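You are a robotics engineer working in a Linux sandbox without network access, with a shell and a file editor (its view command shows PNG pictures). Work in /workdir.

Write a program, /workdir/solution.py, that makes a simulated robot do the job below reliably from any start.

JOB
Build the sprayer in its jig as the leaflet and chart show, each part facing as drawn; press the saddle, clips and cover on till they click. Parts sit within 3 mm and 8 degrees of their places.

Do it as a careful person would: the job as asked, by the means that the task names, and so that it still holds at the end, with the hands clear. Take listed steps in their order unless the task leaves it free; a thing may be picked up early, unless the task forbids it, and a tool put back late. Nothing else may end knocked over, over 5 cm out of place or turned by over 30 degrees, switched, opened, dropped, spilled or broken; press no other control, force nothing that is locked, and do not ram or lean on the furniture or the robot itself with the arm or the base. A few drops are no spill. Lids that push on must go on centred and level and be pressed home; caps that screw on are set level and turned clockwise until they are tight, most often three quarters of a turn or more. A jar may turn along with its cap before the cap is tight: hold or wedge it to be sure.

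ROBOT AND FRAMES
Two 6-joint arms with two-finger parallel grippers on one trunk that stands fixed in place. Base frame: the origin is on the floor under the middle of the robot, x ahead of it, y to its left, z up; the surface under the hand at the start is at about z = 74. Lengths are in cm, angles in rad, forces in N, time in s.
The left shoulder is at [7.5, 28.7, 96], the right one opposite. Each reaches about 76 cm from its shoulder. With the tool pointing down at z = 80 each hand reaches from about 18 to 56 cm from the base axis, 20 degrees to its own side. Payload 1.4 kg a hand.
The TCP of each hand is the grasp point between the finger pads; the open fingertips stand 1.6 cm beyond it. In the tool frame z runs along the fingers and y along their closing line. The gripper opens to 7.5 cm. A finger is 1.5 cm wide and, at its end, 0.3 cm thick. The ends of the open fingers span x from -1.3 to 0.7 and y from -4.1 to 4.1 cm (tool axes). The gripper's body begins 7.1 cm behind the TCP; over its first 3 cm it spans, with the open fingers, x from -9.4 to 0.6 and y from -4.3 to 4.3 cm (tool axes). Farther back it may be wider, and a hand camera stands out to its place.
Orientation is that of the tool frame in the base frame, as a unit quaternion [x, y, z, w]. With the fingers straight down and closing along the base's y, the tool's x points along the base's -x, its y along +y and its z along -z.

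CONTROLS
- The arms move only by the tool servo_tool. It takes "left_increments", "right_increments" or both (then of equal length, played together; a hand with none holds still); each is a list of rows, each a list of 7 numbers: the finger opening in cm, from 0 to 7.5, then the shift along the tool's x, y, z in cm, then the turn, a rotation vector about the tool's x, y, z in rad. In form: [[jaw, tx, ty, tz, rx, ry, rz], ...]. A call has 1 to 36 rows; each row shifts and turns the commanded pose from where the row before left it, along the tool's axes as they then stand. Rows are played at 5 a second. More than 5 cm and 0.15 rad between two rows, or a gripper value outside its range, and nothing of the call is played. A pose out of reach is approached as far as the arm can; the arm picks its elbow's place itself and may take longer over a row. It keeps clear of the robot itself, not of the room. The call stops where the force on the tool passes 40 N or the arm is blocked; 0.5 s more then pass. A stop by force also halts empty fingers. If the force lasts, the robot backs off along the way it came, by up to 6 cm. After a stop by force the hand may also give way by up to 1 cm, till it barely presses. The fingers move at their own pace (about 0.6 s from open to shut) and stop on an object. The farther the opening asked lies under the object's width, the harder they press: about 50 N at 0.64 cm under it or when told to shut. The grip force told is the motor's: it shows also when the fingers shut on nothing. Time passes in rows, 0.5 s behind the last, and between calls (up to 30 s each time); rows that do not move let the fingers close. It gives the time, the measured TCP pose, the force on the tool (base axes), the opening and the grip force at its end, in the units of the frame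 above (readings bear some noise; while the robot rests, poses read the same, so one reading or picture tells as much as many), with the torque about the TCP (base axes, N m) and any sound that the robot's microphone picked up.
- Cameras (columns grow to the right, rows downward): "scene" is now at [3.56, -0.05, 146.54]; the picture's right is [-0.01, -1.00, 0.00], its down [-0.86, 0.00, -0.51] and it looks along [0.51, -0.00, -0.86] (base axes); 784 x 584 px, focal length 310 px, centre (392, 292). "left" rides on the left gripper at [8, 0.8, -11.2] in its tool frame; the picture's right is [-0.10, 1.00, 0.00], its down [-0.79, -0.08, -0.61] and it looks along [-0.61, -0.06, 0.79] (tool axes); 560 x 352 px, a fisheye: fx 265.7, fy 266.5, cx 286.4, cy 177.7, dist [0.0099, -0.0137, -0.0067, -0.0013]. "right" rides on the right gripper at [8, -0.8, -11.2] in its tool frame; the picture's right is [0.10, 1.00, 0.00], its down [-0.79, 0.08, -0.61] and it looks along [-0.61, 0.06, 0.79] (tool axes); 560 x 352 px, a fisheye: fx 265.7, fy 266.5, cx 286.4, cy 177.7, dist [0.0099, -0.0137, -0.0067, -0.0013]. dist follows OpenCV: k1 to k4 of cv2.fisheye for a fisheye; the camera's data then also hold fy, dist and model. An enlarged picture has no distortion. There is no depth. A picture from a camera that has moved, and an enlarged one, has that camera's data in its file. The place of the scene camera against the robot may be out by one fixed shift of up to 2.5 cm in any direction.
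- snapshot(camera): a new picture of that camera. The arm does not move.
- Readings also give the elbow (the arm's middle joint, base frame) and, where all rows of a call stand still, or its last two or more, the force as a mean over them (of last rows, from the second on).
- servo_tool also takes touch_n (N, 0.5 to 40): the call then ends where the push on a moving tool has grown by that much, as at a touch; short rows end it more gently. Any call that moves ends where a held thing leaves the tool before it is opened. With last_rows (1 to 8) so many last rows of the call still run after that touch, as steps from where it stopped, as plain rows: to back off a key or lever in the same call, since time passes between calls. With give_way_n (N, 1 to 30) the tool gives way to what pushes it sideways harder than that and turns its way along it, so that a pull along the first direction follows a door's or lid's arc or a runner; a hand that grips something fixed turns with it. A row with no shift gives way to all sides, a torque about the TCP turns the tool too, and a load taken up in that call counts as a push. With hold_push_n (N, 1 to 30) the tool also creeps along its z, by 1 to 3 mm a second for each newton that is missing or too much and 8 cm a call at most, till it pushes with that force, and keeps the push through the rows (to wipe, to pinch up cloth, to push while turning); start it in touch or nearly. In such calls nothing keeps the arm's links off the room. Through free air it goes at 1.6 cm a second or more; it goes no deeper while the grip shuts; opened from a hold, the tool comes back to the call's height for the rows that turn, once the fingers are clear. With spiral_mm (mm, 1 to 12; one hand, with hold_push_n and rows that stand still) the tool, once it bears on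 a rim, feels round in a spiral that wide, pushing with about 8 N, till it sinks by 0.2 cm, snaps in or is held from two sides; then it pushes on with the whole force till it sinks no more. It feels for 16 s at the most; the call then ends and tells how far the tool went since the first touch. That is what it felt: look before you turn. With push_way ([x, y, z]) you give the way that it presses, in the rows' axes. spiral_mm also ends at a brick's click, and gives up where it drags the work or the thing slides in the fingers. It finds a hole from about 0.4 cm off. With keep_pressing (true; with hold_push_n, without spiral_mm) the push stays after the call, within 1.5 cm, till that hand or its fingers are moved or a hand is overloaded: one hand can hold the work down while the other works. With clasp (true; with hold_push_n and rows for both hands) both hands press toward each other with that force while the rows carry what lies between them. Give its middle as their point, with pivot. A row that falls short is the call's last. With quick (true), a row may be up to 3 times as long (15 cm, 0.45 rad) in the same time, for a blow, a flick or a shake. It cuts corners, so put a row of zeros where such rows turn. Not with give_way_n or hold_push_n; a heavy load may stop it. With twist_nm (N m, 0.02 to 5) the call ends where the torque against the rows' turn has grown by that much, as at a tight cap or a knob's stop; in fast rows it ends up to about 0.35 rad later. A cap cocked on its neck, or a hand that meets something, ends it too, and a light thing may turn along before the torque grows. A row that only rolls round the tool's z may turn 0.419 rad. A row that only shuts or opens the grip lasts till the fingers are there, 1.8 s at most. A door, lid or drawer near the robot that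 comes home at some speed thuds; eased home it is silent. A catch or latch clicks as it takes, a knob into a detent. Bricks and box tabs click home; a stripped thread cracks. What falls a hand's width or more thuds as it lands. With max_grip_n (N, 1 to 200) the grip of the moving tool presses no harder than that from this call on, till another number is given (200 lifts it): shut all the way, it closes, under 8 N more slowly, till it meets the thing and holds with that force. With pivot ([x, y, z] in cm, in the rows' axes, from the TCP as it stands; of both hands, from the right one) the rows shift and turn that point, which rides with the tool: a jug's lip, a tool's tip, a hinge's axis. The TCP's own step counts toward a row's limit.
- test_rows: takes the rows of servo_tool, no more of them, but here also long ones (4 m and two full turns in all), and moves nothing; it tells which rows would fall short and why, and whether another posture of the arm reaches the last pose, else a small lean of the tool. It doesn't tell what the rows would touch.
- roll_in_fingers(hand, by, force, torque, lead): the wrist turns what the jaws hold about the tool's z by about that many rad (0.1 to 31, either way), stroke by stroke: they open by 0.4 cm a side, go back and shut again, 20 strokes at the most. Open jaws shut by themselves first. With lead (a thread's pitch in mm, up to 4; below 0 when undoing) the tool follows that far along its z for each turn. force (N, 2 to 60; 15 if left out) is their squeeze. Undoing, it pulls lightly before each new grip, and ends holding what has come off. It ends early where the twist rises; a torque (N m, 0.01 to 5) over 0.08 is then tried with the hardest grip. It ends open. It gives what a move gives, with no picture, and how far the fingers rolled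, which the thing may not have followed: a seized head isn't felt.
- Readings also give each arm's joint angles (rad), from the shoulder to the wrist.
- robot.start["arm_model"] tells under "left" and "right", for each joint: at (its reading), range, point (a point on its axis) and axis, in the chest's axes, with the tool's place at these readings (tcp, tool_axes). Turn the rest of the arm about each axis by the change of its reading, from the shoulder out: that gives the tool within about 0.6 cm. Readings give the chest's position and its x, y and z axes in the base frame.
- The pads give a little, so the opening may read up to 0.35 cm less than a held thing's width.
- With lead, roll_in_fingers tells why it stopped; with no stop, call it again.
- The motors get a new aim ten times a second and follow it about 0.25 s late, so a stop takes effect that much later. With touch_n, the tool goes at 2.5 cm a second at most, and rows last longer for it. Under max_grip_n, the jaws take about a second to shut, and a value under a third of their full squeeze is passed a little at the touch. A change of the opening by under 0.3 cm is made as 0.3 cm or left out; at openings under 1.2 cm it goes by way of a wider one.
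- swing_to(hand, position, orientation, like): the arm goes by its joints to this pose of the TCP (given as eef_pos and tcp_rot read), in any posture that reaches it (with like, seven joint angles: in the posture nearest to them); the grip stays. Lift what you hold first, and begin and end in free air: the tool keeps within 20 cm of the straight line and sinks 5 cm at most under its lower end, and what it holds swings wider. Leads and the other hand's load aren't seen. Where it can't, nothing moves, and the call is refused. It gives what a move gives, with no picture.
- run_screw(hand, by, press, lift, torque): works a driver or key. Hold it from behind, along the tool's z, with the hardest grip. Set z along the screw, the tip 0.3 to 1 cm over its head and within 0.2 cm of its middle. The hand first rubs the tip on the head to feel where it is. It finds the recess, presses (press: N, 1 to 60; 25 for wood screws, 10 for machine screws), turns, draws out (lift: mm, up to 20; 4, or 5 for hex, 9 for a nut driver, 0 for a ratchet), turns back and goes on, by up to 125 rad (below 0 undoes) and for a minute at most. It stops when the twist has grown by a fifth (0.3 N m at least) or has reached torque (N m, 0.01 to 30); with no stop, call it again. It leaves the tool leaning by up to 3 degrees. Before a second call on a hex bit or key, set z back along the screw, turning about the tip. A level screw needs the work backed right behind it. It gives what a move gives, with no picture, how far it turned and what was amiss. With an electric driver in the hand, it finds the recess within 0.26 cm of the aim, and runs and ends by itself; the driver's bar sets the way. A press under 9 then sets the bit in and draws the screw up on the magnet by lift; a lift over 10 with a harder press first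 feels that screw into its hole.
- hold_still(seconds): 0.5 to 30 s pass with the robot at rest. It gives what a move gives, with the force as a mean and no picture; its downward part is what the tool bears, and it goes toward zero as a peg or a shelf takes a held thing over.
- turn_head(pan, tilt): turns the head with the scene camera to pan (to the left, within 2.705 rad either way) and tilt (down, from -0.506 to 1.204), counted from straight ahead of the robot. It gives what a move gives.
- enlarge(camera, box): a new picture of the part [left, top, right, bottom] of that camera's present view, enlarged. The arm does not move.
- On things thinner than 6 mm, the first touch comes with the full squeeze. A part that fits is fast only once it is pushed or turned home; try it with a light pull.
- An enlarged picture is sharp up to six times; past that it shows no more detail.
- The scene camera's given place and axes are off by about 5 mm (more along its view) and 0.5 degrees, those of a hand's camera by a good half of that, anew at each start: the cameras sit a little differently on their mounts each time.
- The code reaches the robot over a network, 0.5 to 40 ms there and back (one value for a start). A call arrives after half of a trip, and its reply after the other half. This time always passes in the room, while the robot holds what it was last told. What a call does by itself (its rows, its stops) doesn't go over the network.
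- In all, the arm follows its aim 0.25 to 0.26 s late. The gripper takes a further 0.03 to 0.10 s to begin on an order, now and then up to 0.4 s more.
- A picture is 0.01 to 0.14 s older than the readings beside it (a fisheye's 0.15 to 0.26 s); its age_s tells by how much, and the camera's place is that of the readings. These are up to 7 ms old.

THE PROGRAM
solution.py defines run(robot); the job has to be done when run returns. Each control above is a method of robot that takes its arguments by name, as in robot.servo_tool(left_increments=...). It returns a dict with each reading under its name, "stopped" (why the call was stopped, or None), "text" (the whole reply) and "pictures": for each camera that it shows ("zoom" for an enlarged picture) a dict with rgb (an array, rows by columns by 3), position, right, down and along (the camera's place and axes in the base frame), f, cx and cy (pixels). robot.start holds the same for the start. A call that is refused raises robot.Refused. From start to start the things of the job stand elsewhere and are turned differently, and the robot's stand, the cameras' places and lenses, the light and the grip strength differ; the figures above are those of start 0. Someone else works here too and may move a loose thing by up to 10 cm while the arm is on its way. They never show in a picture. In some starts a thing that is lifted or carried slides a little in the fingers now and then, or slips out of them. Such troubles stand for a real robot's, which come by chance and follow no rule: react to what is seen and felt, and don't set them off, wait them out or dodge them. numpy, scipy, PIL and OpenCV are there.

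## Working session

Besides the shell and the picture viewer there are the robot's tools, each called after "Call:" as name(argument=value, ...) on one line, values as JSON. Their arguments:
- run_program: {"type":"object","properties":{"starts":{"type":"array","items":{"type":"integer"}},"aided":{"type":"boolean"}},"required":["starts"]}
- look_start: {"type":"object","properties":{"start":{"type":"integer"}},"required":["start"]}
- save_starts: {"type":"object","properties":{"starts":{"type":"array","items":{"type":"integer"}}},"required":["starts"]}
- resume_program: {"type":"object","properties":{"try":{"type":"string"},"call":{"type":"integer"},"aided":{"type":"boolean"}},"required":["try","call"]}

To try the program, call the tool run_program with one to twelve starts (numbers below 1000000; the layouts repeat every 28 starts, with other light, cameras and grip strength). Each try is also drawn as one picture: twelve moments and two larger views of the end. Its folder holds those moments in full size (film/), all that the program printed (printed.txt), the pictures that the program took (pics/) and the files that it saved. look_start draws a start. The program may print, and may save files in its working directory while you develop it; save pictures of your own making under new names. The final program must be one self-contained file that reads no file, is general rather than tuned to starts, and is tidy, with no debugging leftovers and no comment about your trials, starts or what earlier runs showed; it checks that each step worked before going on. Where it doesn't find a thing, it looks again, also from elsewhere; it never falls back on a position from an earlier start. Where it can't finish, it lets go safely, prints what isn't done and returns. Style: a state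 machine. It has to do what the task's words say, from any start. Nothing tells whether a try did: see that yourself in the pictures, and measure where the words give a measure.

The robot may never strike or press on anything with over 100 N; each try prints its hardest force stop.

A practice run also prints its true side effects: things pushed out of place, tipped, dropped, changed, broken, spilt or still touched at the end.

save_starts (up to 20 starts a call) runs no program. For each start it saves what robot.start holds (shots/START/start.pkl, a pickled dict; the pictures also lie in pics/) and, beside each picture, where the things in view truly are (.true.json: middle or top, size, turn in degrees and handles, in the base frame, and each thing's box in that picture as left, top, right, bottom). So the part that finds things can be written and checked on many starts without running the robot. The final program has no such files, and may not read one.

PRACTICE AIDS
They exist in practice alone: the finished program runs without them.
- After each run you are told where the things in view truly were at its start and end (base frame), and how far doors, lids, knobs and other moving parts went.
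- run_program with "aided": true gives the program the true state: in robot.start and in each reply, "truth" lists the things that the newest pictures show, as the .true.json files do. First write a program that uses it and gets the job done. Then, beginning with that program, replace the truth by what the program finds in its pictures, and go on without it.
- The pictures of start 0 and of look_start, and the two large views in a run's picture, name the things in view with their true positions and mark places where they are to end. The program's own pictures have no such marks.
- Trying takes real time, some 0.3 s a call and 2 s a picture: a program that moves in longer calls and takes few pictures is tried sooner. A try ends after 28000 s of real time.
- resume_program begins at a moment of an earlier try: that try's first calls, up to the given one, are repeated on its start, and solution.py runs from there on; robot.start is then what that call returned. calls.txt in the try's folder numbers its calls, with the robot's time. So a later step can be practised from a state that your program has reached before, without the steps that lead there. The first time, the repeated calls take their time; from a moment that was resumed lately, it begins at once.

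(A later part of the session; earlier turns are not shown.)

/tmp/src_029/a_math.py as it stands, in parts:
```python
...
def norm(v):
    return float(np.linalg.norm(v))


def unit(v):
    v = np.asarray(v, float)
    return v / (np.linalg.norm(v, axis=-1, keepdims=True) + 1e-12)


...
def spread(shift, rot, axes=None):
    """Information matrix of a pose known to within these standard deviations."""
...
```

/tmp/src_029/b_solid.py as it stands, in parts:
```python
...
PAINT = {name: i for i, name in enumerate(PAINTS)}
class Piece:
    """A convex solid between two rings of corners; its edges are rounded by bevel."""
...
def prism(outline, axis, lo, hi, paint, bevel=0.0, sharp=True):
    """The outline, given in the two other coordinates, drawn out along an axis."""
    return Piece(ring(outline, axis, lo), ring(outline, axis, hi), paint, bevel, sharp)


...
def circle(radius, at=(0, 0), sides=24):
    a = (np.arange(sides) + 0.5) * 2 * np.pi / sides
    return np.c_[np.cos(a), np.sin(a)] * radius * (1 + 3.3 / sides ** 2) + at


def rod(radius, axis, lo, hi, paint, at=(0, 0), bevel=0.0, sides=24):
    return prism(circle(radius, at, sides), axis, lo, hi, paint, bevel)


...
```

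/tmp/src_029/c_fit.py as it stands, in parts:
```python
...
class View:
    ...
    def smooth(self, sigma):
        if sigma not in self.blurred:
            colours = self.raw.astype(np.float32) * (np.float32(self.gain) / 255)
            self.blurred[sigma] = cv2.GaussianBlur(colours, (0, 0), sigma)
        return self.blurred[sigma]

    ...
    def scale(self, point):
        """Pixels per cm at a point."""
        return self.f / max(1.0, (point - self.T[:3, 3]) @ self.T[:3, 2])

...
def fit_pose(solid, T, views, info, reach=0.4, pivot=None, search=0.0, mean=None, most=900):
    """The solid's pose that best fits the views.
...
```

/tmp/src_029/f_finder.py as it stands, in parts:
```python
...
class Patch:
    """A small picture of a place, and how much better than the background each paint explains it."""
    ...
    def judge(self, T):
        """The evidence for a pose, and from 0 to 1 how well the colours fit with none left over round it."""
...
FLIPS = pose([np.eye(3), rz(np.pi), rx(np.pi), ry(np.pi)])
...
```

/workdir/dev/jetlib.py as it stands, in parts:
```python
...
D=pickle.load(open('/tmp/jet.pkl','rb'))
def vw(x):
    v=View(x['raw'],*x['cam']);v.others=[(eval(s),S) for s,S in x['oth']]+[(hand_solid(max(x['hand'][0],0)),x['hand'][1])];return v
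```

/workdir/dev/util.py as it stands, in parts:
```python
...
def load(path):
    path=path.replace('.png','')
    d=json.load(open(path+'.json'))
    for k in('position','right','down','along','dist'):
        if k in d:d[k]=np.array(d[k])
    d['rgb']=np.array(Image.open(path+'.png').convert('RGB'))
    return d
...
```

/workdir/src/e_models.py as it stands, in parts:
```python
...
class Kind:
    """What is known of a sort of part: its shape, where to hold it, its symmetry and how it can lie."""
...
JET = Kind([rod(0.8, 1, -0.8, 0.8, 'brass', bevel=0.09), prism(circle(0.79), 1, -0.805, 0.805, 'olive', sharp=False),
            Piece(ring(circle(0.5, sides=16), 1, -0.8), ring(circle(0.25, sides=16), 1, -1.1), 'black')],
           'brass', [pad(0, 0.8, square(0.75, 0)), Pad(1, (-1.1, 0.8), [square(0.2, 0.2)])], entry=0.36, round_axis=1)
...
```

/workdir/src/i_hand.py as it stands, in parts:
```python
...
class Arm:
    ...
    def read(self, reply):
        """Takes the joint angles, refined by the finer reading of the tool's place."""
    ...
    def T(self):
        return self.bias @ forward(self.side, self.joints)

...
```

View /tmp/a.png

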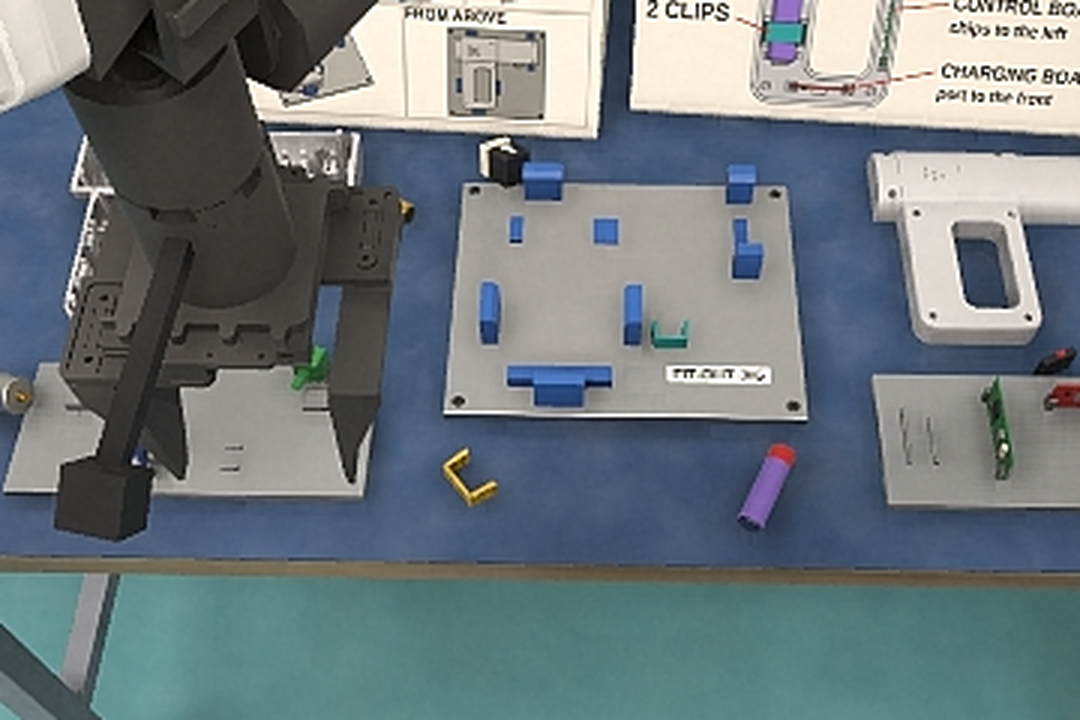

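```bash
cd /workdir/dev; python3 ov2.py 4 320 0.6 032_45:94:sight 032_45:328:sight 032_45:330:sight 032_45:342:sight 032_45:344:sight 032_45:346:sight 032_45:348:sight 032_45:350:sight; grep -n "def faced" -A26 ../src/f_finder.py; grep -n "^JET" -A9 ../src/e_models.py
```

```text
209:def faced(kind, T, views):
210-    """The pose T; for the jet, turned end for end if the views show its nose at the other end."""
211-    if kind is not JET:
212-        return T
213-    patches, rated = [Patch(kind, view, T[:3, 3], 1.3) for view in views], []
214-    for start in (T, T @ FLIPS[1]):
215-        fit = fit_pose(kind.solid, start, views, spread(0.15, 0.03), 0.35, search=0.3)
216-        rated.append(fit.count * (fit.score - 0.35) + sum(patch.judge(fit.T)[0] for patch in patches) / 17)
217-    note('faced', rated[0] - rated[1])  #dev
218-    return T @ FLIPS[1] if rated[1] > rated[0] + 1 else T
219-
220-
221-def sight(kind, view, point, ground, height_error, expected=None):
222-    """The best explanation of what lies at a point as a part of this kind; in doubt it lies upright."""
223-    close = view.around(point, 2 * kind.reach + 1)
224-    fits = [] if expected is None else [resting_fit(kind, expected, close, ground, height_error, 0.8)]
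225-    for rank, poses in enumerate(Patch(kind, view, point).likely_poses(ground, 8)):
226-        fits += [resting_fit(kind, T, close, ground, height_error) for T in poses]
227-        if rank > 1 and max(fit.score for fit in fits) > 0.5:
228-            break
229-    if not fits:
230-        return Sighting(0.0, None)
231-    best = max(fits, key=lambda fit: fit.score)
232-    fits += [best._replace(T=best.T @ flip) for flip in FLIPS[1:] if kind.thin]
233-    patch = Patch(kind, view, best.T[:3, 3], 1.3)
234-    rated = []
235-    for fit in fits:
273:JET = Kind([rod(0.8, 1, -0.8, 0.8, 'brass', bevel=0.09), prism(circle(0.79), 1, -0.805, 0.805, 'olive', sharp=False),
274-            Piece(ring(circle(0.5, sides=16), 1, -0.8), ring(circle(0.25, sides=16), 1, -1.1), 'black')],
275-           'brass', [pad(0, 0.8, square(0.75, 0)), Pad(1, (-1.1, 0.8), [square(0.2, 0.2)])], entry=0.36, round_axis=1)
276-LAMP = Kind([box((-1.7, 1.7), (-0.08, 0.08), (-1.6, 1.6), 'navy')]
277-            + [box(about(0.8 * math.cos(a), 0.18), (-0.28, -0.08), about(1.09 * math.sin(a), 0.18), 'cream', bevel=0.02)
278-               for a in np.arange(6) * np.pi / 3],
279-            'navy', [pad(1, 0.08, square(1.7, 1.6)), pad(0, 1.7, square(0, 1.6))], entry=1.5, solid_pieces=1)
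280-SWITCH = Kind([box((-0.31, 0.31), (-1.4, 1.4), (-1.02, 1.02), 'black', bevel=0.06),
281-               box((-0.21, 0.21), (-0.3, 0.3), (1.02, 1.28), 'red', bevel=0.05)],
282-              'black', [pad(0, 0.31, square(1.35, 1.0)), pad(1, 1.4, square(0.25, 1.0))], entry=0.71, two_way=True)
```

View /tmp/a.png

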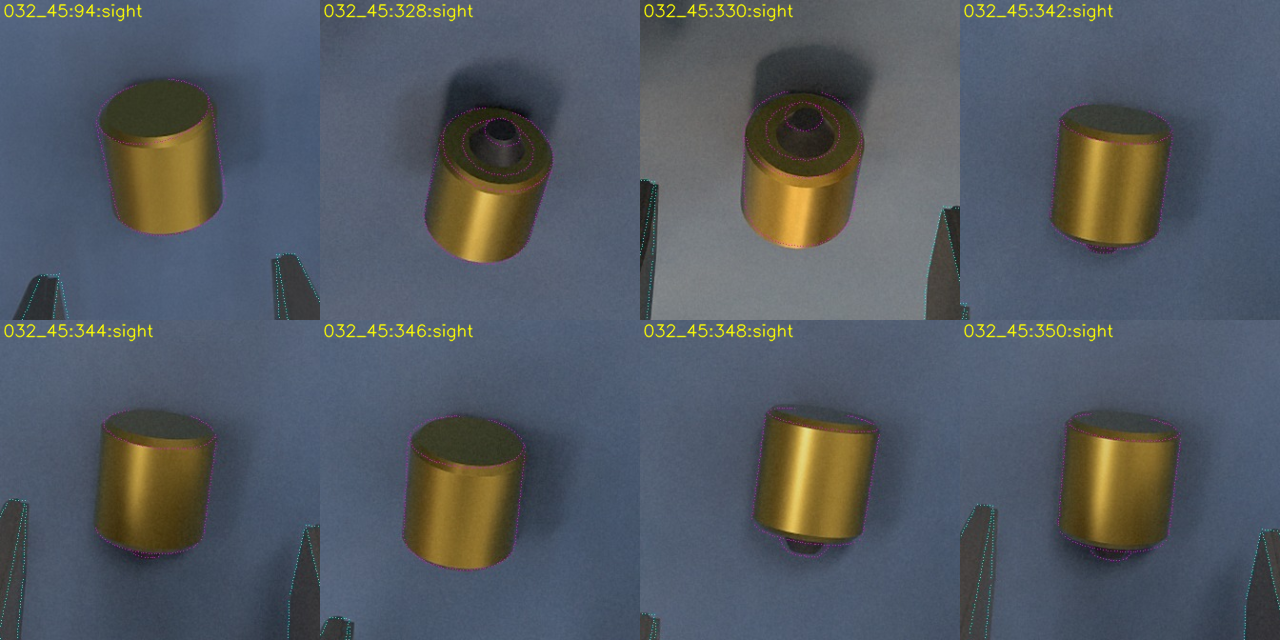

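```bash
cd /workdir; sed -n 1,135p src/f_finder.py; sed -n 232,246p src/f_finder.py
```

```text
# ---------------------------------------------------------------- height maps

class Relief:
    """The height of some things over a grid in the base frame."""
    CELL = 0.1
    LOW, HIGH = np.array([10.0, -80.0]), np.array([95.0, 80.0])

    def __init__(self, things=()):
        self.height = np.full(np.round((self.HIGH - self.LOW) / self.CELL).astype(int), TABLE_Z, np.float32)
        self.grown = {}
        for solid, T in things:
            for piece in solid.pieces:
                self.add(piece, T)

    def add(self, piece, T):
        corners = apply(T, piece.corners)
        low, high = self.cells(corners.min(0)), self.cells(corners.max(0)) + 1
        x, y = ((np.arange(low[i], high[i]) * self.CELL + self.LOW[i]).astype(np.float32) for i in (0, 1))
        normals = piece.normals @ T[:3, :3].T
        top, bottom = corners[:, 2].max(), -1e3
        for (a, b, c), d in zip(normals.tolist(), (piece.offsets + normals @ T[:3, 3] + 0.02).tolist()):
            level = (d - a * x[:, None] - b * y) / (c if abs(c) > 1e-3 else math.copysign(1e-3, c))
            top, bottom = (top, np.maximum(bottom, level)) if math.copysign(1, c) < 0 else (np.minimum(top, level), bottom)
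        patch = self.height[low[0]:high[0], low[1]:high[1]]
        np.maximum(patch, np.where(top >= bottom, top, 0), out=patch)

    def cells(self, points):
        index = np.rint((points[..., :2] - self.LOW) / self.CELL).astype(int)
        return np.clip(index, 0, np.array(self.height.shape) - 1)

    def under(self, points, margin=0.0):
        """The greatest height within a margin of each point; the least, for a margin below zero."""
        if margin and margin not in self.grown:
            side = 2 * round(abs(margin) / self.CELL) + 1
            shape = cv2.getStructuringElement(cv2.MORPH_ELLIPSE if side < 16 else cv2.MORPH_RECT, (side, side))
            self.grown[margin] = (cv2.dilate if margin > 0 else cv2.erode)(self.height, shape)
        index = self.cells(points)
        return self.grown.get(margin, self.height)[index[..., 0], index[..., 1]]

    def sunk(self, points, margin=0.0):
        """How deep the deepest of each set of points lies under the surface."""
        return (self.under(points, margin) - points[..., 2]).max(-1)


# ---------------------------------------------------------------- finding the large things

class Plan:
    """A view redrawn as a map of the table's top."""
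    CELL = 0.4

    def __init__(self, view, level=TABLE_Z + 0.8):
        self.x, self.y = (np.arange(Relief.LOW[i], Relief.HIGH[i], self.CELL) for i in (0, 1))
        self.view, self.level = view, level
        points = np.stack([*np.meshgrid(self.x, self.y, indexing='ij'), np.full((len(self.x), len(self.y)), level)], -1)
        small = view.whole(5.5)
        pixels = small.project(points)
        self.seen = small.shows(pixels, 0)
        self.colours = small.colours(pixels)
        u, v = chroma(self.colours)
        self.table = self.seen & (likeness(self.colours, PAINT['table']) > 0.3) & (v > 0.12)
        self.plain = (self.seen & (np.hypot(u, v) < 0.22) & (self.colours.mean(2) > 0.16)).astype(np.float32)

    def cells(self, points):
        return (points[..., :2] - Relief.LOW) / self.CELL

    def cover(self, mask, solid, T, value=1):
        """Paints what a thing hides of the map."""
        for piece in solid.pieces:
            flat = self.cells(self.view.on_level(self.view.project(apply(T, piece.corners)), self.level))
            cv2.fillConvexPoly(mask, cv2.convexHull(np.rint(flat[:, ::-1] * 8).astype(np.int32)), value, shift=3)
        return mask

    def guesses(self, solid, z, yaws, taken, count):
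        """The poses, best first, in which a solid's outline fits a plain patch that is not yet taken."""
        half = math.ceil(np.linalg.norm(solid.corners[:, :2], axis=1).max() / self.CELL) + 5
        evidence = np.where(taken, 0, np.where(self.table, -1, self.plain)).astype(np.float32)
        body = np.where(taken, -1, evidence).astype(np.float32)
        upright = np.zeros((2 * half + 1, 2 * half + 1), np.float32)
        for piece in solid.pieces:
            flat = np.rint((piece.corners[:, 1::-1] / self.CELL + half) * 8).astype(np.int32)
            cv2.fillConvexPoly(upright, cv2.convexHull(flat), 1, shift=3)
        found = []
        for yaw in yaws:
            inside = cv2.warpAffine(upright, cv2.getRotationMatrix2D((half, half), yaw / DEG, 1), upright.shape)
            border = cv2.dilate(inside, np.ones((7, 7))) - inside
            score = (cv2.filter2D(body, -1, inside / inside.sum()) - cv2.filter2D(evidence, -1, border / border.sum()))
            for _ in range(2):
                i, j = np.unravel_index(score.argmax(), score.shape)
                found.append((score[i, j], pose(rz(yaw), (self.x[i], self.y[j], z))))
                score[max(0, i - 20):i + 20, max(0, j - 20):j + 20] = -9
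        chosen = []
        for score, T in sorted(found, key=lambda f: -f[0]):
            if score > 0.6 and all(norm(T[:3, 3] - S[:3, 3]) > 4 or T[:3, 0] @ S[:3, 0] < 0.95 for S in chosen):
                chosen.append(T)
        return chosen[:count]

    def find(self, solid, z, yaws, taken, others, info):
        """Fits, best first, of a large thing that lies on the table."""
        fits = []
        for T in self.guesses(solid, z, yaws, taken, 4):
            view = self.view.around(apply(T, solid.middle), solid.radius + 3)
            view.others = others
            rough = fit_pose(solid, T, [view], info, reach=0.8, search=2.5, most=350)
            fits.append(fit_pose(solid, rough.T, [view], info, reach=0.3, mean=T, most=500))
        return sorted(fits, key=lambda fit: -fit.score)


# ---------------------------------------------------------------- finding the small parts

def spots(view, paint, where):
    """The places, clearest first, at which a view of about 10 pixels a cm shows a patch of this paint."""
    mask = (likeness(view.smooth(0.8), paint) > 0.55).astype(np.float32)
    share = cv2.GaussianBlur(mask, (0, 0), 4.5) + 0.2 * cv2.GaussianBlur(mask, (0, 0), 12)
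    rows, columns = np.nonzero((share > 0.2) & (share == cv2.dilate(share, np.ones((15, 15)))))
    order = np.argsort(-share[rows, columns])
    points = view.on_level(np.c_[columns, rows][order], TABLE_Z + 1.3)
    return points[where(points)]


class Patch:
    """A small picture of a place, and how much better than the background each paint explains it."""

    def __init__(self, kind, view, point, span=2.0):
        self.kind, self.solid = kind, kind.solid
        self.view = view = view.around(point, span * kind.reach + 0.3, 88)
        self.rays = view.rays(view.pixels())
        _, behind, _ = cast(view.others, view.T[:3, 3], self.rays.reshape(-1, 3))
        behind, colours = behind.reshape(88, 88), view.smooth(0.4)
        explained = np.zeros((88, 88), np.float32)
        for paint in np.unique(behind):
            explained[behind == paint] = likeness(colours[behind == paint], paint)
        self.likes = {paint: likeness(colours, paint).astype(np.float32)
                      for paint in set(self.solid.paints) - {PAINT['any']}}
    fits += [best._replace(T=best.T @ flip) for flip in FLIPS[1:] if kind.thin]
    patch = Patch(kind, view, best.T[:3, 3], 1.3)
    rated = []
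    for fit in fits:
        evidence, agreement = patch.judge(fit.T)
        bias = (1 + 0.04 * (fit.T[2, 2] > 0.7)) * (1 - 0.03 * (kind.levelled(fit.T)[1] > 0.1))
        bias *= 1 + 0.08 * (expected is not None and kind.apart(fit.T, expected)[1] < 0.3)
        rated.append((max(evidence, 0) * (0.6 + 0.4 * fit.score) * bias, Sighting(fit.score * agreement, fit.T)))
    return max(rated, key=lambda entry: entry[0])[1]


def find_parts(kinds, view, ground, where, known, ghosts, slots):
    """The best sighting for each of these kinds, no two in one place; None where there is none.

    ghosts are the kinds and places of sightings that did not hold up; the like of them counts for less.
```

```bash
cd /workdir; cat dev/jetlib.py dev/t_face.py | cut -c1-260; sed -n 79,100p dev/lib.py
```

```text
from lib import *
D=pickle.load(open('/tmp/jet.pkl','rb'))
def vw(x):
    v=View(x['raw'],*x['cam']);v.others=[(eval(s),S) for s,S in x['oth']]+[(hand_solid(max(x['hand'][0],0)),x['hand'][1])];return v
import sys
from lib import *
for run in sys.argv[1:]:
    try: v=mosaic_view(run)[0] if run[:3] in ("010","011") else scene_of(run)
    except Exception as e: print(run,'ERR',e);continue
    b=Bench();t=time.time();b.find_jig(v);b.survey(v)
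    print(run,'missing',[p.name for p in b.parts if p.T is None],'%.0fs'%(time.time()-t))
    for i in (6,9,10):
        p=b.parts[i]
        if p.T is None: continue
        close=v.around(p.T[:3,3],2*p.kind.reach+1);close.others=b.backdrop([p])
        v.others=close.others
        pa=Patch(p.kind,v,p.T[:3,3],1.3);out=[]
        for F in [pose()]+[pose(spin(a,np.pi)) for a in range(3)]:
            f=fit_pose(p.solid,p.T@F,[close],spread(.1,.02),.2)
            out.append('%.0f/%.2f/%.0f'%(pa.judge(f.T)[0],f.score,f.count))
        print('  ',p.name,p.T[:3,3].round(1),'yaw %.0f up %.2f'%(math.atan2(p.T[1,0],p.T[0,0])/DEG,p.T[2,2]),out)
def fits(run):
    f=open('/workdir/runs/%s/fits.pkl'%runname(run),'rb');L=[]
    while True:
        try:L.append(pickle.load(f))
        except EOFError:return L
class Recorder: pass
_tm=time;_pk=pickle
exec(open('/workdir/dev/notes.py').read())
def note(*a): print('   ',*map(_fmt,a))
def state(run,n):
    fs=sorted(_g.glob('/workdir/runs/%s/states/*.pkl'%runname(run)))
    return load_state([f for f in fs if int(f[-9:-4])<=n][-1],None)[0]
def offs(run): return int(open('/workdir/runs/%s/log.txt'%runname(run)).read().split()[0])
_C={}
def view_of(run,n,what=None):
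    """the view of a logged fit, and its record"""
    run=runname(run)
    if run not in _C:_C[run]=calls(run),fits(run)
    L,F=_C[run];f=[f for f in F if f[0]==n and what in(None,f[1])][0]
    v=View.of(pic(L[n-offs(run)][2]['pictures']['zoom']));v.T=f[6];v.others=[(TABLE,pose()),(hand_solid(max(f[10],0)),f[9])]
    return v,f
def scene_of(run,k=0):
```

```bash
cd /workdir; sed -n 135,208p src/f_finder.py; grep -n "def likeness" -B32 -A16 src/*.py | cut -d- -f2- | cut -c1-170; cat dev/d_jet.py | cut -c1-240; ls -la /tmp/jet.pkl
```

```text
                      for paint in set(self.solid.paints) - {PAINT['any']}}
        self.gains = {paint: np.log((0.08 + like) / (0.08 + 0.8 * explained)) for paint, like in self.likes.items()}
        self.spare = self.likes[kind.paint] * (1 - explained)
        self.likes[kind.paint] *= 1 - 0.5 * explained

    def paints(self, T, rays):
        return cast([(self.solid, T)], self.view.T[:3, 3], rays.reshape(-1, 3))[1].reshape(rays.shape[:2])

    def slide(self, T):
        """The evidence for a pose when it is shifted to where it fits best, and the shifted pose."""
        middle = self.view.on_level(np.full(2, 43.5), T[2, 3])
        paints = self.paints(pose(T[:3, :3], middle), self.rays[22:66, 22:66])
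        score = sum(cv2.matchTemplate(gain, (paints == paint).astype(np.float32), cv2.TM_CCORR)
                    for paint, gain in self.gains.items())
        row, column = np.unravel_index(score.argmax(), score.shape)
        return score[row, column], pose(T[:3, :3], self.view.on_level(np.array([column, row]) + 21.5, T[2, 3]))

    def judge(self, T):
        """The evidence for a pose, and from 0 to 1 how well the colours fit with none left over round it."""
        paints = self.paints(T, self.rays)
        masks = {paint: paints == paint for paint in self.likes if (paints == paint).any()}
        if not masks:
            return 0.0, 0.0
        inside = (paints > 0).astype(np.uint8)
        border = cv2.dilate(inside, np.ones((13, 13))) > cv2.dilate(inside, np.ones((3, 3)))
        share = np.average([self.likes[paint][mask].mean() for paint, mask in masks.items()],
                           weights=[mask.sum() ** 0.7 for mask in masks.values()])
        return (sum(self.gains[paint][mask].sum() for paint, mask in masks.items()),
                share * max(0.0, 1 - 1.5 * self.spare[border].mean()))

    def likely_poses(self, ground, count):
        """The best few poses that differ clearly, each also leaned where that helps."""
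        floor = ground.under(self.view.on_level(np.full(2, 43.5), TABLE_Z + 1.5))
        trials = [self.slide(shifted(T, floor * EZ)) for T in self.kind.ways_to_lie()]
        trials.sort(key=lambda trial: -trial[0] * (1 + 0.04 * (trial[1][2, 2] > 0.7)))
        chosen = []
        for score, T in trials:
            if len(chosen) < count and score > max(30, 0.65 * trials[0][0]):
                if all(self.kind.apart(T, other)[1] > 0.7 for _, other in chosen):
                    chosen.append((score, T))
        for score, T in chosen:
            leaned = T
            for angle in (0.35, 0.2, 0.2):
                turned = [self.slide(pose(turn(way * angle * axis) @ leaned[:3, :3], T[:3, 3]))
                          for axis in np.eye(3) for way in (-1, 1)]
                score, leaned = max(turned + [(score, leaned)], key=lambda trial: trial[0])
            yield [T, leaned] if self.kind.levelled(leaned)[1] > 0.1 else [T]


def settled(solid, T, eye, ground):
    """The pose moved along the line of sight till the solid rests on the ground."""
    ray = unit(T[:3, 3] - eye)
    for _ in range(3):
        T = shifted(T, ray * ground.sunk(apply(T, solid.corners), -0.4) / ray[2])
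    return T


Sighting = namedtuple('Sighting', 'quality T')
FLIPS = pose([np.eye(3), rz(np.pi), rx(np.pi), ry(np.pi)])


def resting_fit(kind, T, view, ground, height_error, search=0.0):
    """The part's pose near T, lying flat unless it clearly leans, and how well its edges fit."""
    solid, eye = kind.solid, view.T[:3, 3]
    T = settled(solid, T, eye, ground)
    free = fit_pose(solid, T, [view], spread((0.6, 0.6, 0.2 + height_error), 0.2), 0.35, search=search, most=300)
    T, lean = kind.levelled(free.T)
    if lean > 0.3:
        return free
    flat = fit_pose(solid, settled(solid, T, eye, ground), [view],
                    spread((0.4, 0.4, height_error), (0.006, 0.006, 0.2)), 0.2, most=300)
    return flat if flat.score > free.score - 0.07 or lean < 0.06 else free


1-# ---------------------------------------------------------------- pictures and model fitting
2-
3-# Colour of each paint as (log red/green, log blue/green) once grey is balanced, and its tolerance.
4-HUES = {'red': (1.05, -0.04, 0.28), 'orange': (0.47, -1.0, 0.24), 'brass': (0.16, -0.8, 0.33),
5-        'yellow': (0.2, -1.1, 0.2), 'green': (-0.6, -0.47, 0.28), 'teal': (-1.0, 0.03, 0.28),
6-        'blue': (-0.46, 0.52, 0.24), 'navy': (-0.17, 0.5, 0.2), 'purple': (0.25, 0.59, 0.24),
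7-        'table': (-0.24, 0.29, 0.26), 'olive': (-0.12, -0.48, 0.65)}
8-
9-# Range of brightness of the paints that have no colour.
10-SHADES = {'black': (-1, 0.38), 'hand': (-1, 0.46), 'grey': (0.1, 9), 'silver': (0.05, 9), 'cream': (0.2, 9),
11-          'white': (0.23, 9)}
12-
13-
14-def chroma(colours):
15-    c = np.log(np.maximum(colours, 0) + 0.025)
16-    return c[..., 0] - c[..., 1], c[..., 2] - c[..., 1]
17-
18-
src/c_fit.py:19:def likeness(colours, paint):
20-    """How well balanced colours, scaled to a table brightness of 0.3, fit a paint (0 to 1)."""
21-    name = PAINTS[paint]
22-    u, v = chroma(colours)
23-    strength = np.hypot(u, v)
24-    if name in HUES:
25-        u0, v0, tolerance = HUES[name]
26-        off = np.arctan2(u * v0 - v * u0, u * u0 + v * v0)
27-        share = strength / math.hypot(u0, v0)
28-        return np.exp(-0.5 * (off / tolerance) ** 2) * np.clip((share - 0.2) / 0.25, 0, 1)
29-    if name == 'any':
30-        return np.ones(u.shape, np.float32)
31-    light = colours.mean(-1)
32-    plain = np.exp(-0.5 * (strength / {'silver': 0.45, 'cream': 0.28}.get(name, 0.21)) ** 2)
33-    low, high = SHADES[name]
34-    return plain * np.clip(np.minimum(light - low, high - light) / 0.13, 0, 1)
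35-
from lib import *
import lib
D=[]
for d in sorted(_ for a in ('025','026','027','029') for _ in glob.glob('/workdir/runs/%s*'%a)):
    run=d.split('/')[-1]
    try: F=fits(run);L=calls(run)
    except Exception as e: continue
    o=offs(run);k=0;seen=set()
    for f in F:
        if f[2]!='brass jet' or f[1] not in('sight','held','placed0') or f[4] is None or (f[0],f[1]) in seen: continue
        seen.add((f[0],f[1]))
        tr=[x for x in L[f[0]-o][2].get('truth') or [] if x['name']=='brass jet']
        if not tr or norm(f[4][:3,3]-tr[0]['centre'])>4: continue
        if f[1]=='held' and sum(1 for x in D if x['run']==run and x['what']=='held')>=3: continue
        if f[1]=='placed0' and sum(1 for x in D if x['run']==run and x['what']=='placed0')>=3: continue
        v,_=view_of(run,f[0],f[1]);j=state(run,f[0]);p=j.bench.parts[5]
        T=f[4];yaw=math.atan2(T[1,1],T[0,1])/DEG-180;dy=(yaw-tr[0]['yaw']+180)%360-180
        if abs(dy)>90: T=T@pose(rz(np.pi))
        c=v.around(T[:3,3],4.2);c.blurred={}
        names={id(x.solid):n for n,x in vars(lib).items() if isinstance(x,Kind)}
        oth=[(s,S) for s,S in j.bench.backdrop([p]) if norm(S[:3,3]-T[:3,3])<s.radius+6 or s is TABLE]
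        ids={id(TABLE):'TABLE',id(JIG):'JIG',id(KITTING_BOARDS[1]):'KITTING_BOARDS[1]',id(KITTING_BOARDS[-1]):'KITTING_BOARDS[-1]',**{i:n+'.solid' for i,n in names.items()}}
        oth=[(ids.get(id(s)),S) for s,S in oth];oth=[x for x in oth if x[0]]
        D.append(dict(run=run,n=f[0],what=f[1],T=T,wrong=abs(dy)>90,dy=dy,q=f[5],raw=c.raw,cam=(c.T,c.f,c.centre,c.gain),oth=oth,hand=(f[10],f[9])))
    lib._C.clear()
pickle.dump(D,open('/tmp/jet.pkl','wb'))
for w in('sight','held','placed0'):
    X=[x for x in D if x['what']==w];print(w,len(X),'wrong',[(x['run'][-9:],x['n']) for x in X if x['wrong']],'q',np.percentile([x['q'] for x in X],[0,10,50,90]))
-rw-r--r-- 1 agent agent 169196648 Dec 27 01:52 /tmp/jet.pkl
```

```bash
cd /workdir/dev; sed -i "s/('025','026','027','029')/('025','026','027','029','032')/; s/c=v.around(T\[:3,3\],4.2)/c=v.around(T[:3,3],3.4)/; s/if f\[1\]=='held' and sum(1 for x in D if x\['run'\]==run and x\['what'\]=='held')>=3/if f[1]=='held' and sum(1 for x in D if x['run']==run and x['what']=='held')>=1/" d_jet.py; time python3 d_jet.py 2>&1 | tail -5 | cut -c1-600; grep -n "class View" -A75 ../src/c_fit.py | grep -n "def \|\"\"\""
```

```text
sight 146 wrong [('7_start12', 330), ('7_start12', 477), ('27_start6', 365), ('27_start7', 71), ('9_start17', 76), ('9_start17', 109), ('9_start17', 334), ('9_start17', 336), ('9_start34', 317), ('2_start45', 370)] q [-0.199  0.19   0.336  0.558]
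held 32 wrong [] q [0.213 0.319 0.527 0.828]
placed0 46 wrong [] q [0.571 0.596 0.662 0.742]
2:55-    """An undistorted picture, its camera's pose and the gain that balances its colours."""
4:57-    def __init__(self, raw, T, f, centre, gain=1.0):
11:64-    def of(cls, picture):
16:69-    def cut(self, low, side, shrink=1.0):
17:70-        """The box of these sides, from this pixel on, as a view of its own."""
26:79-    def around(self, point, radius, pixels=None):
27:80-        """What lies within a radius of a point, shrunk to so many pixels a side."""
31:84-    def whole(self, scale):
32:85-        """The whole view, shrunk to so many pixels for a cm of the table."""
35:88-    def smooth(self, sigma):
41:94-    def pixels(self):
44:97-    def project(self, points):
48:101-    def rays(self, pixels):
52:105-    def on_level(self, pixels, z):
56:109-    def scale(self, point):
57:110-        """Pixels per cm at a point."""
60:113-    def shows(self, pixels, margin=3):
63:116-    def colours(self, pixels, sigma=0.6):
73:126-def visible_edges(solid, T, view, step=5.0, most=900):
74:127-    """Points on the solid's edges that the view should show, with what lies on both sides."""
real	0m13.285s
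user	0m11.997s
sys	0m0.996s
```

```bash
cd /workdir/dev; cat > j5.py <<'EOF'
from jetlib import *
NOSE=PAINT['black'];BR=PAINT['brass']
def contrast(patch,T):
    paints=patch.paints(T,patch.rays);nose=(paints==NOSE).astype(np.uint8)
    if nose.sum()<4: return 0,0.,0.
    barrel=cv2.dilate((paints==BR).astype(np.uint8),np.ones((3,3)))>0
    inner=(nose>0)&~barrel
    ring=(cv2.dilate(nose,np.ones((9,9)))>cv2.dilate(nose,np.ones((3,3))))&~barrel
    if inner.sum()<4 or ring.sum()<4: return 0,0.,0.
    c=np.log(np.maximum(patch.view.smooth(0.4),0)+0.025)
    d=c[inner].mean(0)-c[ring].mean(0)
    return inner.sum(),norm(d-d.mean()),d.mean()
R=[]
for x in D:
    v=vw(x);T=x['T'];pa=Patch(JET,v,T[:3,3],1.3);row=[]
    for s in (T,T@FLIPS[1]):
        f=fit_pose(JET.solid,s,[v],spread(.15,.03),.35,search=.3)
        row+= [f.count,f.score,pa.judge(f.T)[0],*contrast(pa,f.T)]
    ray=unit(T[:3,3]-v.T[:3,3])
    R.append(row+[ray@T[:3,1],v.scale(T[:3,3])])
pickle.dump((np.array(R),[(x['run'],x['n'],x['what']) for x in D]),open('/tmp/jr.pkl','wb'))
EOF
time python3 j5.py; cat > /tmp/j6.py <<'EOF'
import pickle,numpy as np
np.set_printoptions(precision=2,suppress=True,linewidth=170)
R,N=pickle.load(open('/tmp/jr.pkl','rb'))
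e=R[:,0]*(R[:,1]-.35)-R[:,6]*(R[:,7]-.35);c=(R[:,2]-R[:,8])/17
for k in np.argsort(e+c)[:26]: print(N[k][0][:3],N[k][0][9:],N[k][1:], 'e %.1f c %.1f'%(e[k],c[k]),R[k,[1,7]],R[k,3:6],R[k,9:12],'%.2f'%R[k,12])
print('edge wrong',(e<0).sum(),'col wrong',(c<0).sum(),'sum',(e+c<0).sum(),len(R))
EOF
python3 /tmp/j6.py
```

```text
032 45 (330, 'sight') e -11.3 c -7.2 [0.24 0.29] [383.     0.32  -0.12] [0. 0. 0.] 0.77
032 45 (350, 'sight') e 8.2 c -17.7 [0.48 0.39] [ 9.    0.19 -0.37] [219.     0.03  -0.18] -0.26
032 45 (374, 'sight') e 8.9 c -17.7 [0.51 0.4 ] [ 7.    0.22 -0.42] [227.     0.06  -0.19] -0.27
032 45 (344, 'sight') e 7.4 c -15.1 [0.45 0.36] [0. 0. 0.] [251.     0.03  -0.19] -0.37
032 45 (356, 'sight') e 10.8 c -18.5 [0.46 0.36] [ 5.    0.25 -0.44] [228.     0.07  -0.18] -0.28
032 45 (362, 'sight') e 10.3 c -17.6 [0.5 0.4] [ 9.    0.22 -0.37] [228.     0.07  -0.18] -0.27
032 45 (368, 'sight') e 9.6 c -16.9 [0.54 0.41] [ 9.    0.19 -0.39] [226.     0.04  -0.18] -0.26
032 45 (342, 'sight') e 9.4 c -12.1 [0.47 0.37] [0. 0. 0.] [256.     0.03  -0.21] -0.37
025 3 (350, 'placed0') e 1.1 c -3.2 [0.59 0.63] [338.     0.27  -0.27] [0. 0. 0.] 0.65
025 4 (376, 'held') e -2.8 c 3.3 [0.39 0.43] [79.    0.07 -0.63] [103.     0.15  -0.44] -0.04
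032 45 (366, 'sight') e 11.6 c -10.5 [0.5  0.39] [25.    0.2  -0.38] [212.     0.07  -0.16] -0.19
032 38 (342, 'held') e 2.6 c -0.5 [0.82 0.82] [77.    0.01 -0.72] [115.     0.05  -0.52] -0.06
029 19 (310, 'held') e 3.0 c -0.4 [0.89 0.85] [76.    0.04 -0.67] [111.     0.02  -0.34] -0.04
029 17 (334, 'sight') e 7.5 c -4.2 [0.38 0.32] [0. 0. 0.] [262.     0.03  -0.22] -0.41
029 34 (372, 'placed0') e 1.9 c 2.0 [0.5  0.45] [102.     0.13  -0.71] [83.    0.03 -0.03] 0.02
029 17 (350, 'sight') e 9.8 c -5.5 [0.43 0.34] [22.    0.2  -0.25] [205.     0.07  -0.14] -0.24
032 45 (354, 'sight') e 15.5 c -10.3 [0.49 0.36] [24.    0.22 -0.47] [211.     0.07  -0.16] -0.18
032 60 (331, 'held') e 2.7 c 2.6 [0.41 0.37] [76.    0.08 -0.39] [112.     0.17  -0.32] -0.06
032 45 (360, 'sight') e 12.8 c -7.4 [0.59 0.43] [33.    0.18 -0.37] [205.     0.07  -0.17] -0.19
032 59 (321, 'held') e 1.1 c 4.8 [0.81 0.78] [77.    0.01 -0.5 ] [109.     0.02  -0.5 ] -0.05
032 37 (297, 'held') e 4.8 c 1.2 [0.58 0.53] [78.   0.1 -0.2] [105.     0.14  -0.2 ] -0.05
025 3 (298, 'held') e 4.7 c 1.6 [0.86 0.81] [73.    0.03 -0.79] [117.     0.01  -0.8 ] -0.05
029 17 (364, 'sight') e -11.3 c 18.4 [0.43 0.56] [379.     0.28  -0.07] [0. 0. 0.] 0.77
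032 68 (352, 'held') e 2.7 c 4.6 [0.32 0.28] [110.     0.07  -0.52] [73.    0.02 -0.51] 0.06
029 19 (304, 'sight') e 5.4 c 1.8 [0.85 0.78] [83.    0.02 -0.67] [115.     0.    -0.15] -0.04
029 40 (369, 'placed0') e 3.5 c 3.9 [0.71 0.56] [46.    0.17 -0.82] [170.     0.07   0.08] -0.16
edge wrong 10 col wrong 19 sum 9 224
real	0m24.967s
user	0m35.595s
sys	0m0.176s
```

```bash
cd /workdir/dev; cat > j7.py <<'EOF'
from jetlib import *
R,N=pickle.load(open('/tmp/jr.pkl','rb'))
A=[k for k in range(len(D)) if R[k,12]>0.35 and D[k]['what']=='sight'][:14]
B=[k for k in range(len(D)) if abs(R[k,12])<0.2 and D[k]['what']=='sight'][:14]
C=[k for k in range(len(D)) if R[k,12]<-0.35 and D[k]['what']=='sight'][:14]
V={k:vw(D[k]) for k in A+B+C}
def mk(r0=.5,r1=.25,l=1.1,bev=.09,r=.8,face='olive'):
    return Kind([rod(r, 1, -0.8, 0.8, 'brass', bevel=bev), prism(circle(r-.01), 1, -0.805, 0.805, face, sharp=False),
            Piece(ring(circle(r0, sides=16), 1, -0.8), ring(circle(r1, sides=16), 1, -l), 'black')],'brass',[],round_axis=1).solid
def ev(**kw):
    s=mk(**kw);out=[]
    for G in(A,B,C): out.append(np.mean([fit_pose(s,D[k]['T'],[V[k]],spread(.15,.05),.3,search=.2).score for k in G]))
    print(kw,np.round(out,3),flush=True)
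ev()
for r0 in(.46,.42,.38): ev(r0=r0)
for r1 in(.2,.28): ev(r0=.42,r1=r1)
for l in(1.15,1.2): ev(r0=.42,l=l)
for bev in(.05,.13): ev(r0=.42,bev=bev)
EOF
time python3 j7.py; grep -n "^def rod" -A14 ../src/*.py | cut -d- -f3-; sed -n 126,175p ../src/c_fit.py
```

```text
../src/b_solid.py:55:def rod(radius, axis, lo, hi, paint, at=(0, 0), bevel=0.0, sides=24):
    return prism(circle(radius, at, sides), axis, lo, hi, paint, bevel)


def about(middle, half):
    return middle - half, middle + half


class Solid:
    """A rigid set of convex pieces."""

    def __init__(self, pieces):
        self.pieces = pieces
        self.corners = np.vstack([p.corners for p in pieces])
        self.lo, self.hi = self.corners.min(0), self.corners.max(0)
def visible_edges(solid, T, view, step=5.0, most=900):
    """Points on the solid's edges that the view should show, with what lies on both sides."""
    eye = view.T[:3, 3]
    ends, normals = apply(T, solid.edges), solid.edge_normals @ T[:3, :3].T
    facing = (normals * (eye - ends.mean(1))[:, None]).sum(2) > 0
    outline = facing[:, 0] ^ facing[:, 1]
    ahead = ((ends - eye) @ view.T[:3, 2] > 1.5).all(1)
    flat = view.project(ends)
    inside = ((flat.max(1) > 0) & (flat.min(1) < view.size)).all(1)
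    crease = facing.all(1) & ~solid.edge_smooth & (solid.edge_bevel < 0.12)
    index = np.flatnonzero((outline | crease) & ahead & inside & solid.edge_sharp)
    length = np.minimum(np.linalg.norm(flat[index, 1] - flat[index, 0], axis=1), 900)
    step = max(step, length.sum() / (3 * most))
    counts = np.diff(np.floor(np.r_[0, np.cumsum(length / step)]).astype(int))
    first = np.repeat(np.cumsum(counts) - counts, counts)
    along = (np.arange(counts.sum()) - first + 0.5) / np.repeat(counts, counts)
    index = np.repeat(index, counts)
    run = ends[index, 1] - ends[index, 0]
    sharp = ends[index, 0] + along[:, None] * run
    pixels = view.project(sharp)
    tangent = unit(view.project(sharp + 0.01 * unit(run)) - pixels)
    across = np.c_[tangent[:, 1], -tangent[:, 0]]
    pair = normals[index]
    outward = unit(np.cross(run, sharp - eye))
    outward *= np.where((outward * pair.sum(1)).sum(1) < 0, -1, 1)[:, None]
    outward = np.where(outline[index, None], outward, unit(pair.sum(1)))
    core = pair.sum(1) / np.maximum(1 + (pair[:, 0] * pair[:, 1]).sum(1), 0.3)[:, None]
    points = sharp + solid.edge_bevel[index, None] * (outward - core)
    rounded = solid.edge_bevel[index] / np.linalg.norm(run, axis=1)
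    keep = view.shows(pixels) & ((np.minimum(along, 1 - along) > rounded) | (rounded > 0.15))
    rows = np.flatnonzero(keep)
    n = len(rows)
    probes = np.vstack([pixels[rows] + s * across[rows] for s in (0, -1.3, 1.3)])
    depth, paint, normal = cast([(solid, T)] + view.others, eye, view.rays(probes))
    depth, paint, normal = depth.reshape(3, n), paint.reshape(3, n), normal.reshape(3, n, 3)
    distance = np.linalg.norm(sharp[rows] - eye, axis=1)
    differs = (paint[1] != paint[2]) | ((normal[1] * normal[2]).sum(1) < 0.85) | (
        np.abs(depth[1] - depth[2]) > 0.7)
    hand = (paint[1:] == PAINT['hand']) & (depth[1:] < distance) & (solid.paints[0] != PAINT['hand'])
    seen = (depth[0] > distance - 0.04) & differs & ~hand.any(0)
    height = eye[2] + depth[1:] * view.rays(pixels[rows])[:, 2]
    contrast = normal[2, :, 2] - normal[1, :, 2] + np.clip(0.5 * (height[1] - height[0]), -0.6, 0.6)
    contrast = np.where(paint[1] == paint[2], contrast, 0)
    weights = np.where(paint[1] == paint[2], np.clip(np.abs(contrast), 0.15, 0.8), 1.0)
    chosen = np.flatnonzero(seen)
    if len(chosen) > most:
        chosen = chosen[np.linspace(0, len(chosen) - 1, most).astype(int)]
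    rows = rows[chosen]
    return Edges(points[rows], view.project(points[rows]), across[rows], paint[1:, chosen].T,
                 contrast[chosen], weights[chosen], index[rows], along[rows])Traceback (most recent call last):
  File "/workdir/dev/j7.py", line 14, in <module>
    ev()
    ~~^^
  File "/workdir/dev/j7.py", line 11, in ev
    s=mk(**kw);out=[]
  File "/workdir/dev/j7.py", line 8, in mk
    return Kind([rod(r, 1, -0.8, 0.8, 'brass', bevel=bev), prism(circle(r-.01), 1, -0.805, 0.805, face, sharp=False),
           ~~~~^^^^^^^^^^^^^^^^^^^^^^^^^^^^^^^^^^^^^^^^^^^^^^^^^^^^^^^^^^^^^^^^^^^^^^^^^^^^^^^^^^^^^^^^^^^^^^^^^^^^^^
            Piece(ring(circle(r0, sides=16), 1, -0.8), ring(circle(r1, sides=16), 1, -l), 'black')],'brass',[],round_axis=1).solid
            ^^^^^^^^^^^^^^^^^^^^^^^^^^^^^^^^^^^^^^^^^^^^^^^^^^^^^^^^^^^^^^^^^^^^^^^^^^^^^^^^^^^^^^^^^^^^^^^^^^^^^^^^^^^^^^^^
TypeError: Kind.__init__() missing 1 required positional argument: 'entry'

real	0m0.645s
user	0m0.725s
sys	0m0.087s
```

```bash
cd /workdir/dev; sed -i "s/'brass',\[\],round_axis=1/'brass',[],0,round_axis=1/" j7.py; time python3 j7.py; sed -n 176,293p ../src/c_fit.py
```

```text
{} [0.482 0.692 0.594]
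{'r0': 0.46} [0.509 0.689 0.594]
{'r0': 0.42} [0.544 0.722 0.593]
{'r0': 0.38} [0.512 0.713 0.595]
{'r0': 0.42, 'r1': 0.2} [0.569 0.754 0.591]
{'r0': 0.42, 'r1': 0.28} [0.509 0.712 0.594]
{'r0': 0.42, 'l': 1.15} [0.5   0.722 0.588]
{'r0': 0.42, 'l': 1.2} [0.48  0.655 0.58 ]
{'r0': 0.42, 'bev': 0.05} [0.544 0.709 0.588]
{'r0': 0.42, 'bev': 0.13} [0.518 0.773 0.596]


def edge_evidence(view, edges, reach):
    """Offsets across each edge point at which the picture has a fitting edge, and their strength."""
    stride = max(1.0, reach / 14)
    offsets = np.arange(-reach - 2 * stride, reach + 2.1 * stride, stride)
    tangent = np.c_[-edges.normals[:, 1], edges.normals[:, 0]]
    line = edges.pixels[:, None] + offsets[:, None] * edges.normals[:, None]
    sigma = 0.6 * round(stride)
    colours = sum(view.colours(line + s * tangent[:, None], sigma) for s in (-1.5, 0, 1.5)) / 3
    change = colours[:, 2:] - colours[:, :-2]
    slope = np.linalg.norm(change, axis=2)
    left, mid, right = slope[:, :-2], slope[:, 1:-1], slope[:, 2:]
    peak = (mid >= left) & (mid > right)
    places = offsets[2:-2] + stride * peak * 0.5 * (left - right) / np.minimum(left - 2 * mid + right, -1e-6)
    floor = 0.025 + 0.09 * colours[:, 2:-2].mean(2)
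    strength = peak * mid ** 2 / (mid ** 2 + floor ** 2)
    sides = colours[:, :-4], colours[:, 4:]
    for side in (0, 1):
        for paint in set(edges.paints[:, side]) - {PAINT['any']}:
            rows = np.flatnonzero(edges.paints[:, side] == paint)
            strength[rows] *= 0.1 + 0.9 * likeness(sides[side][rows], paint)
            if PAINTS[paint] in HUES or PAINTS[paint] == 'black':
                rows = rows[edges.paints[rows, 1 - side] == PAINT['any']]
                strength[rows] *= 1 - 0.7 * likeness(sides[1 - side][rows], paint)
    brighter = np.sign(change[:, 1:-1].sum(2))
    wrong = brighter * edges.contrast[:, None] < -0.25
    return places, np.where(wrong, 0.25, 1) * strength * view.shows(line[:, 2:-2], 1)


def edge_jacobian(view, edges, pivot):
    """Pixels that each edge point moves across its edge for a twist about the pivot."""
    c = apply(inv(view.T), edges.points)
    n = edges.normals
    pull = np.c_[n, -(n * c[:, :2]).sum(1) / c[:, 2]] * (view.f / c[:, 2:]) @ view.T[:3, :3].T
    return np.c_[pull, np.cross(edges.points - pivot, pull)]


def matched(places, strength, expected, sigma):
    """Soft choice among each point's candidates: the weight of the match and its offset."""
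    share = strength * np.exp(-0.5 * ((places - expected[:, None]) / sigma) ** 2)
    total = share.sum(1)
    return total / (total + 0.12), (share * places).sum(1) / (total + 1e-9), total


def best_shift(view, edges, reach):
    """The shift of the picture, within reach pixels, that lays most edge points on edges."""
    stride = max(1, round(reach / 22))
    rows = np.linspace(0, len(edges.pixels) - 1, min(350, len(edges.pixels))).astype(int)
    part = Edges(*(a[rows] for a in edges))
    grid = np.arange(-reach, reach + 0.1, stride)
    shifts = np.stack(np.meshgrid(grid, grid), -1).reshape(-1, 2)
    gap = 0.8 * stride + 0.8
    score = np.zeros(len(shifts))
    for paints in {tuple(p) for p in part.paints}:
        k = np.flatnonzero((part.paints == paints).all(1))
        at = part.pixels[k, None] + shifts
        a, b = (view.colours(at + s * part.normals[k, None], 0.6 * stride) for s in (-gap, gap))
        slope = ((a - b) ** 2).sum(2)
        fit = slope / (slope + (0.04 + 0.07 * (a + b).mean(2)) ** 2)
        fit *= (0.1 + 0.9 * likeness(a, paints[0])) * (0.1 + 0.9 * likeness(b, paints[1]))
        fit *= np.where(np.sign((b - a).sum(2)) * part.contrast[k, None] < -0.25, 0.25, 1)
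        score += part.weights[k] @ np.where(view.shows(at, 0), fit, 0.15)
    score *= 1 - 0.15 * (shifts ** 2).sum(1) / reach ** 2
    return shifts[score.argmax()]


Fit = namedtuple('Fit', 'T info score count')
SIZE_DOUBT = 0.018


def fit_pose(solid, T, views, info, reach=0.4, pivot=None, search=0.0, mean=None, most=900):
    """The solid's pose that best fits the views.

    info is the information matrix, about the pivot, of the expected pose (mean, else T).
    reach and search are how far, in cm, edges are looked for and the whole is shifted first.
    The solid may look a little larger or smaller than it is, so its size tells its distance only roughly.
    """
    mean = T if mean is None else mean
    pivot = apply(T, solid.middle) if pivot is None else pivot
    if search:
        view = views[0]
        edges = visible_edges(solid, T, view, most=most)
        if len(edges.pixels) > 8:
            scale = view.scale(edges.points.mean(0))
            shift = best_shift(view, edges, search * scale) / scale
            T = shifted(T, view.T[:3, :2] @ shift)
    size = 0.0
    for span in (reach, reach / 2, reach / 4, 0):
        sets = []
        for view in views:
            edges = visible_edges(solid, T, view, most=most)
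            if len(edges.pixels):
                scale = view.scale(edges.points.mean(0))
                pixels, close = max(3.0, span * scale, 0.06 * scale), max(1.3, 0.027 * scale)
                J, sight_line = edge_jacobian(view, edges, pivot), edges.points.mean(0) - view.T[:3, 3]
                swell = J[:, :3] @ sight_line * SIZE_DOUBT / solid.radius
                sets.append((edges.weights, np.c_[J, swell], pixels, close, *edge_evidence(view, edges, pixels)))
        if not sets:
            return Fit(T, info, 0.0, 0)
        prior = block_diag(info, 1)
        off, change = np.r_[twist_between(mean, T, pivot), 0], np.r_[np.zeros(6), size]
        for share in (0.6, 0.5, 0.42, 0.35, 0.3, 0.27, 0.27):
            total, pull, hit, count = prior.copy(), -prior @ off, 0.0, 0.0
            for weights, J, pixels, close, places, strength in sets:
                sigma = max(0.8, share * pixels)
                sure, offset, _ = matched(places, strength, J @ change, sigma)
                w = weights * sure / (4 * sigma ** 2) * min(1, 200 / len(J))
                total += J.T @ (w[:, None] * J)
                pull += J.T @ (w * offset)
                hit += weights @ np.minimum(1, 1.6 * matched(places, strength, J @ change, close)[2])
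                count += weights.sum()
            change = np.linalg.solve(total, pull)
        T, size, score = moved(T, change[:6], pivot), change[6], hit / count
    note_size(size * SIZE_DOUBT / solid.radius)  #dev
    return Fit(T, np.linalg.inv(np.linalg.inv(total)[:6, :6]), score, count)


real	0m13.095s
user	0m12.947s
sys	0m0.183s
```

```bash
cd /workdir/dev; python3 - <<'EOF'
s=open('j7.py').read().split('ev()\n')[0]
exec(s)
for kw in (dict(r0=.42,r1=.2,bev=.11),dict(r0=.42,r1=.2,bev=.13),dict(r0=.42,r1=.17,bev=.12),dict(r0=.42,r1=.22,bev=.12),dict(r0=.41,r1=.2,l=1.13,bev=.12),dict(r0=.42,r1=.2,l=1.07,bev=.12),dict(r0=.42,r1=.2,bev=.12,r=.78),dict(r0=.42,r1=.2,bev=.12,r=.82),dict(r0=.42,r1=.2,bev=.115,face='any')): ev(**kw)
EOF
```

```text
{'r0': 0.42, 'r1': 0.2, 'bev': 0.11} [0.577 0.754 0.608]
{'r0': 0.42, 'r1': 0.2, 'bev': 0.13} [0.558 0.805 0.588]
{'r0': 0.42, 'r1': 0.17, 'bev': 0.12} [0.535 0.799 0.586]
{'r0': 0.42, 'r1': 0.22, 'bev': 0.12} [0.554 0.799 0.598]
{'r0': 0.41, 'r1': 0.2, 'l': 1.13, 'bev': 0.12} [0.553 0.806 0.598]
{'r0': 0.42, 'r1': 0.2, 'l': 1.07, 'bev': 0.12} [0.541 0.782 0.588]
{'r0': 0.42, 'r1': 0.2, 'bev': 0.12, 'r': 0.78} [0.538 0.807 0.568]
{'r0': 0.42, 'r1': 0.2, 'bev': 0.12, 'r': 0.82} [0.562 0.768 0.583]
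{'r0': 0.42, 'r1': 0.2, 'bev': 0.115, 'face': 'any'} [0.523 0.783 0.544]
```

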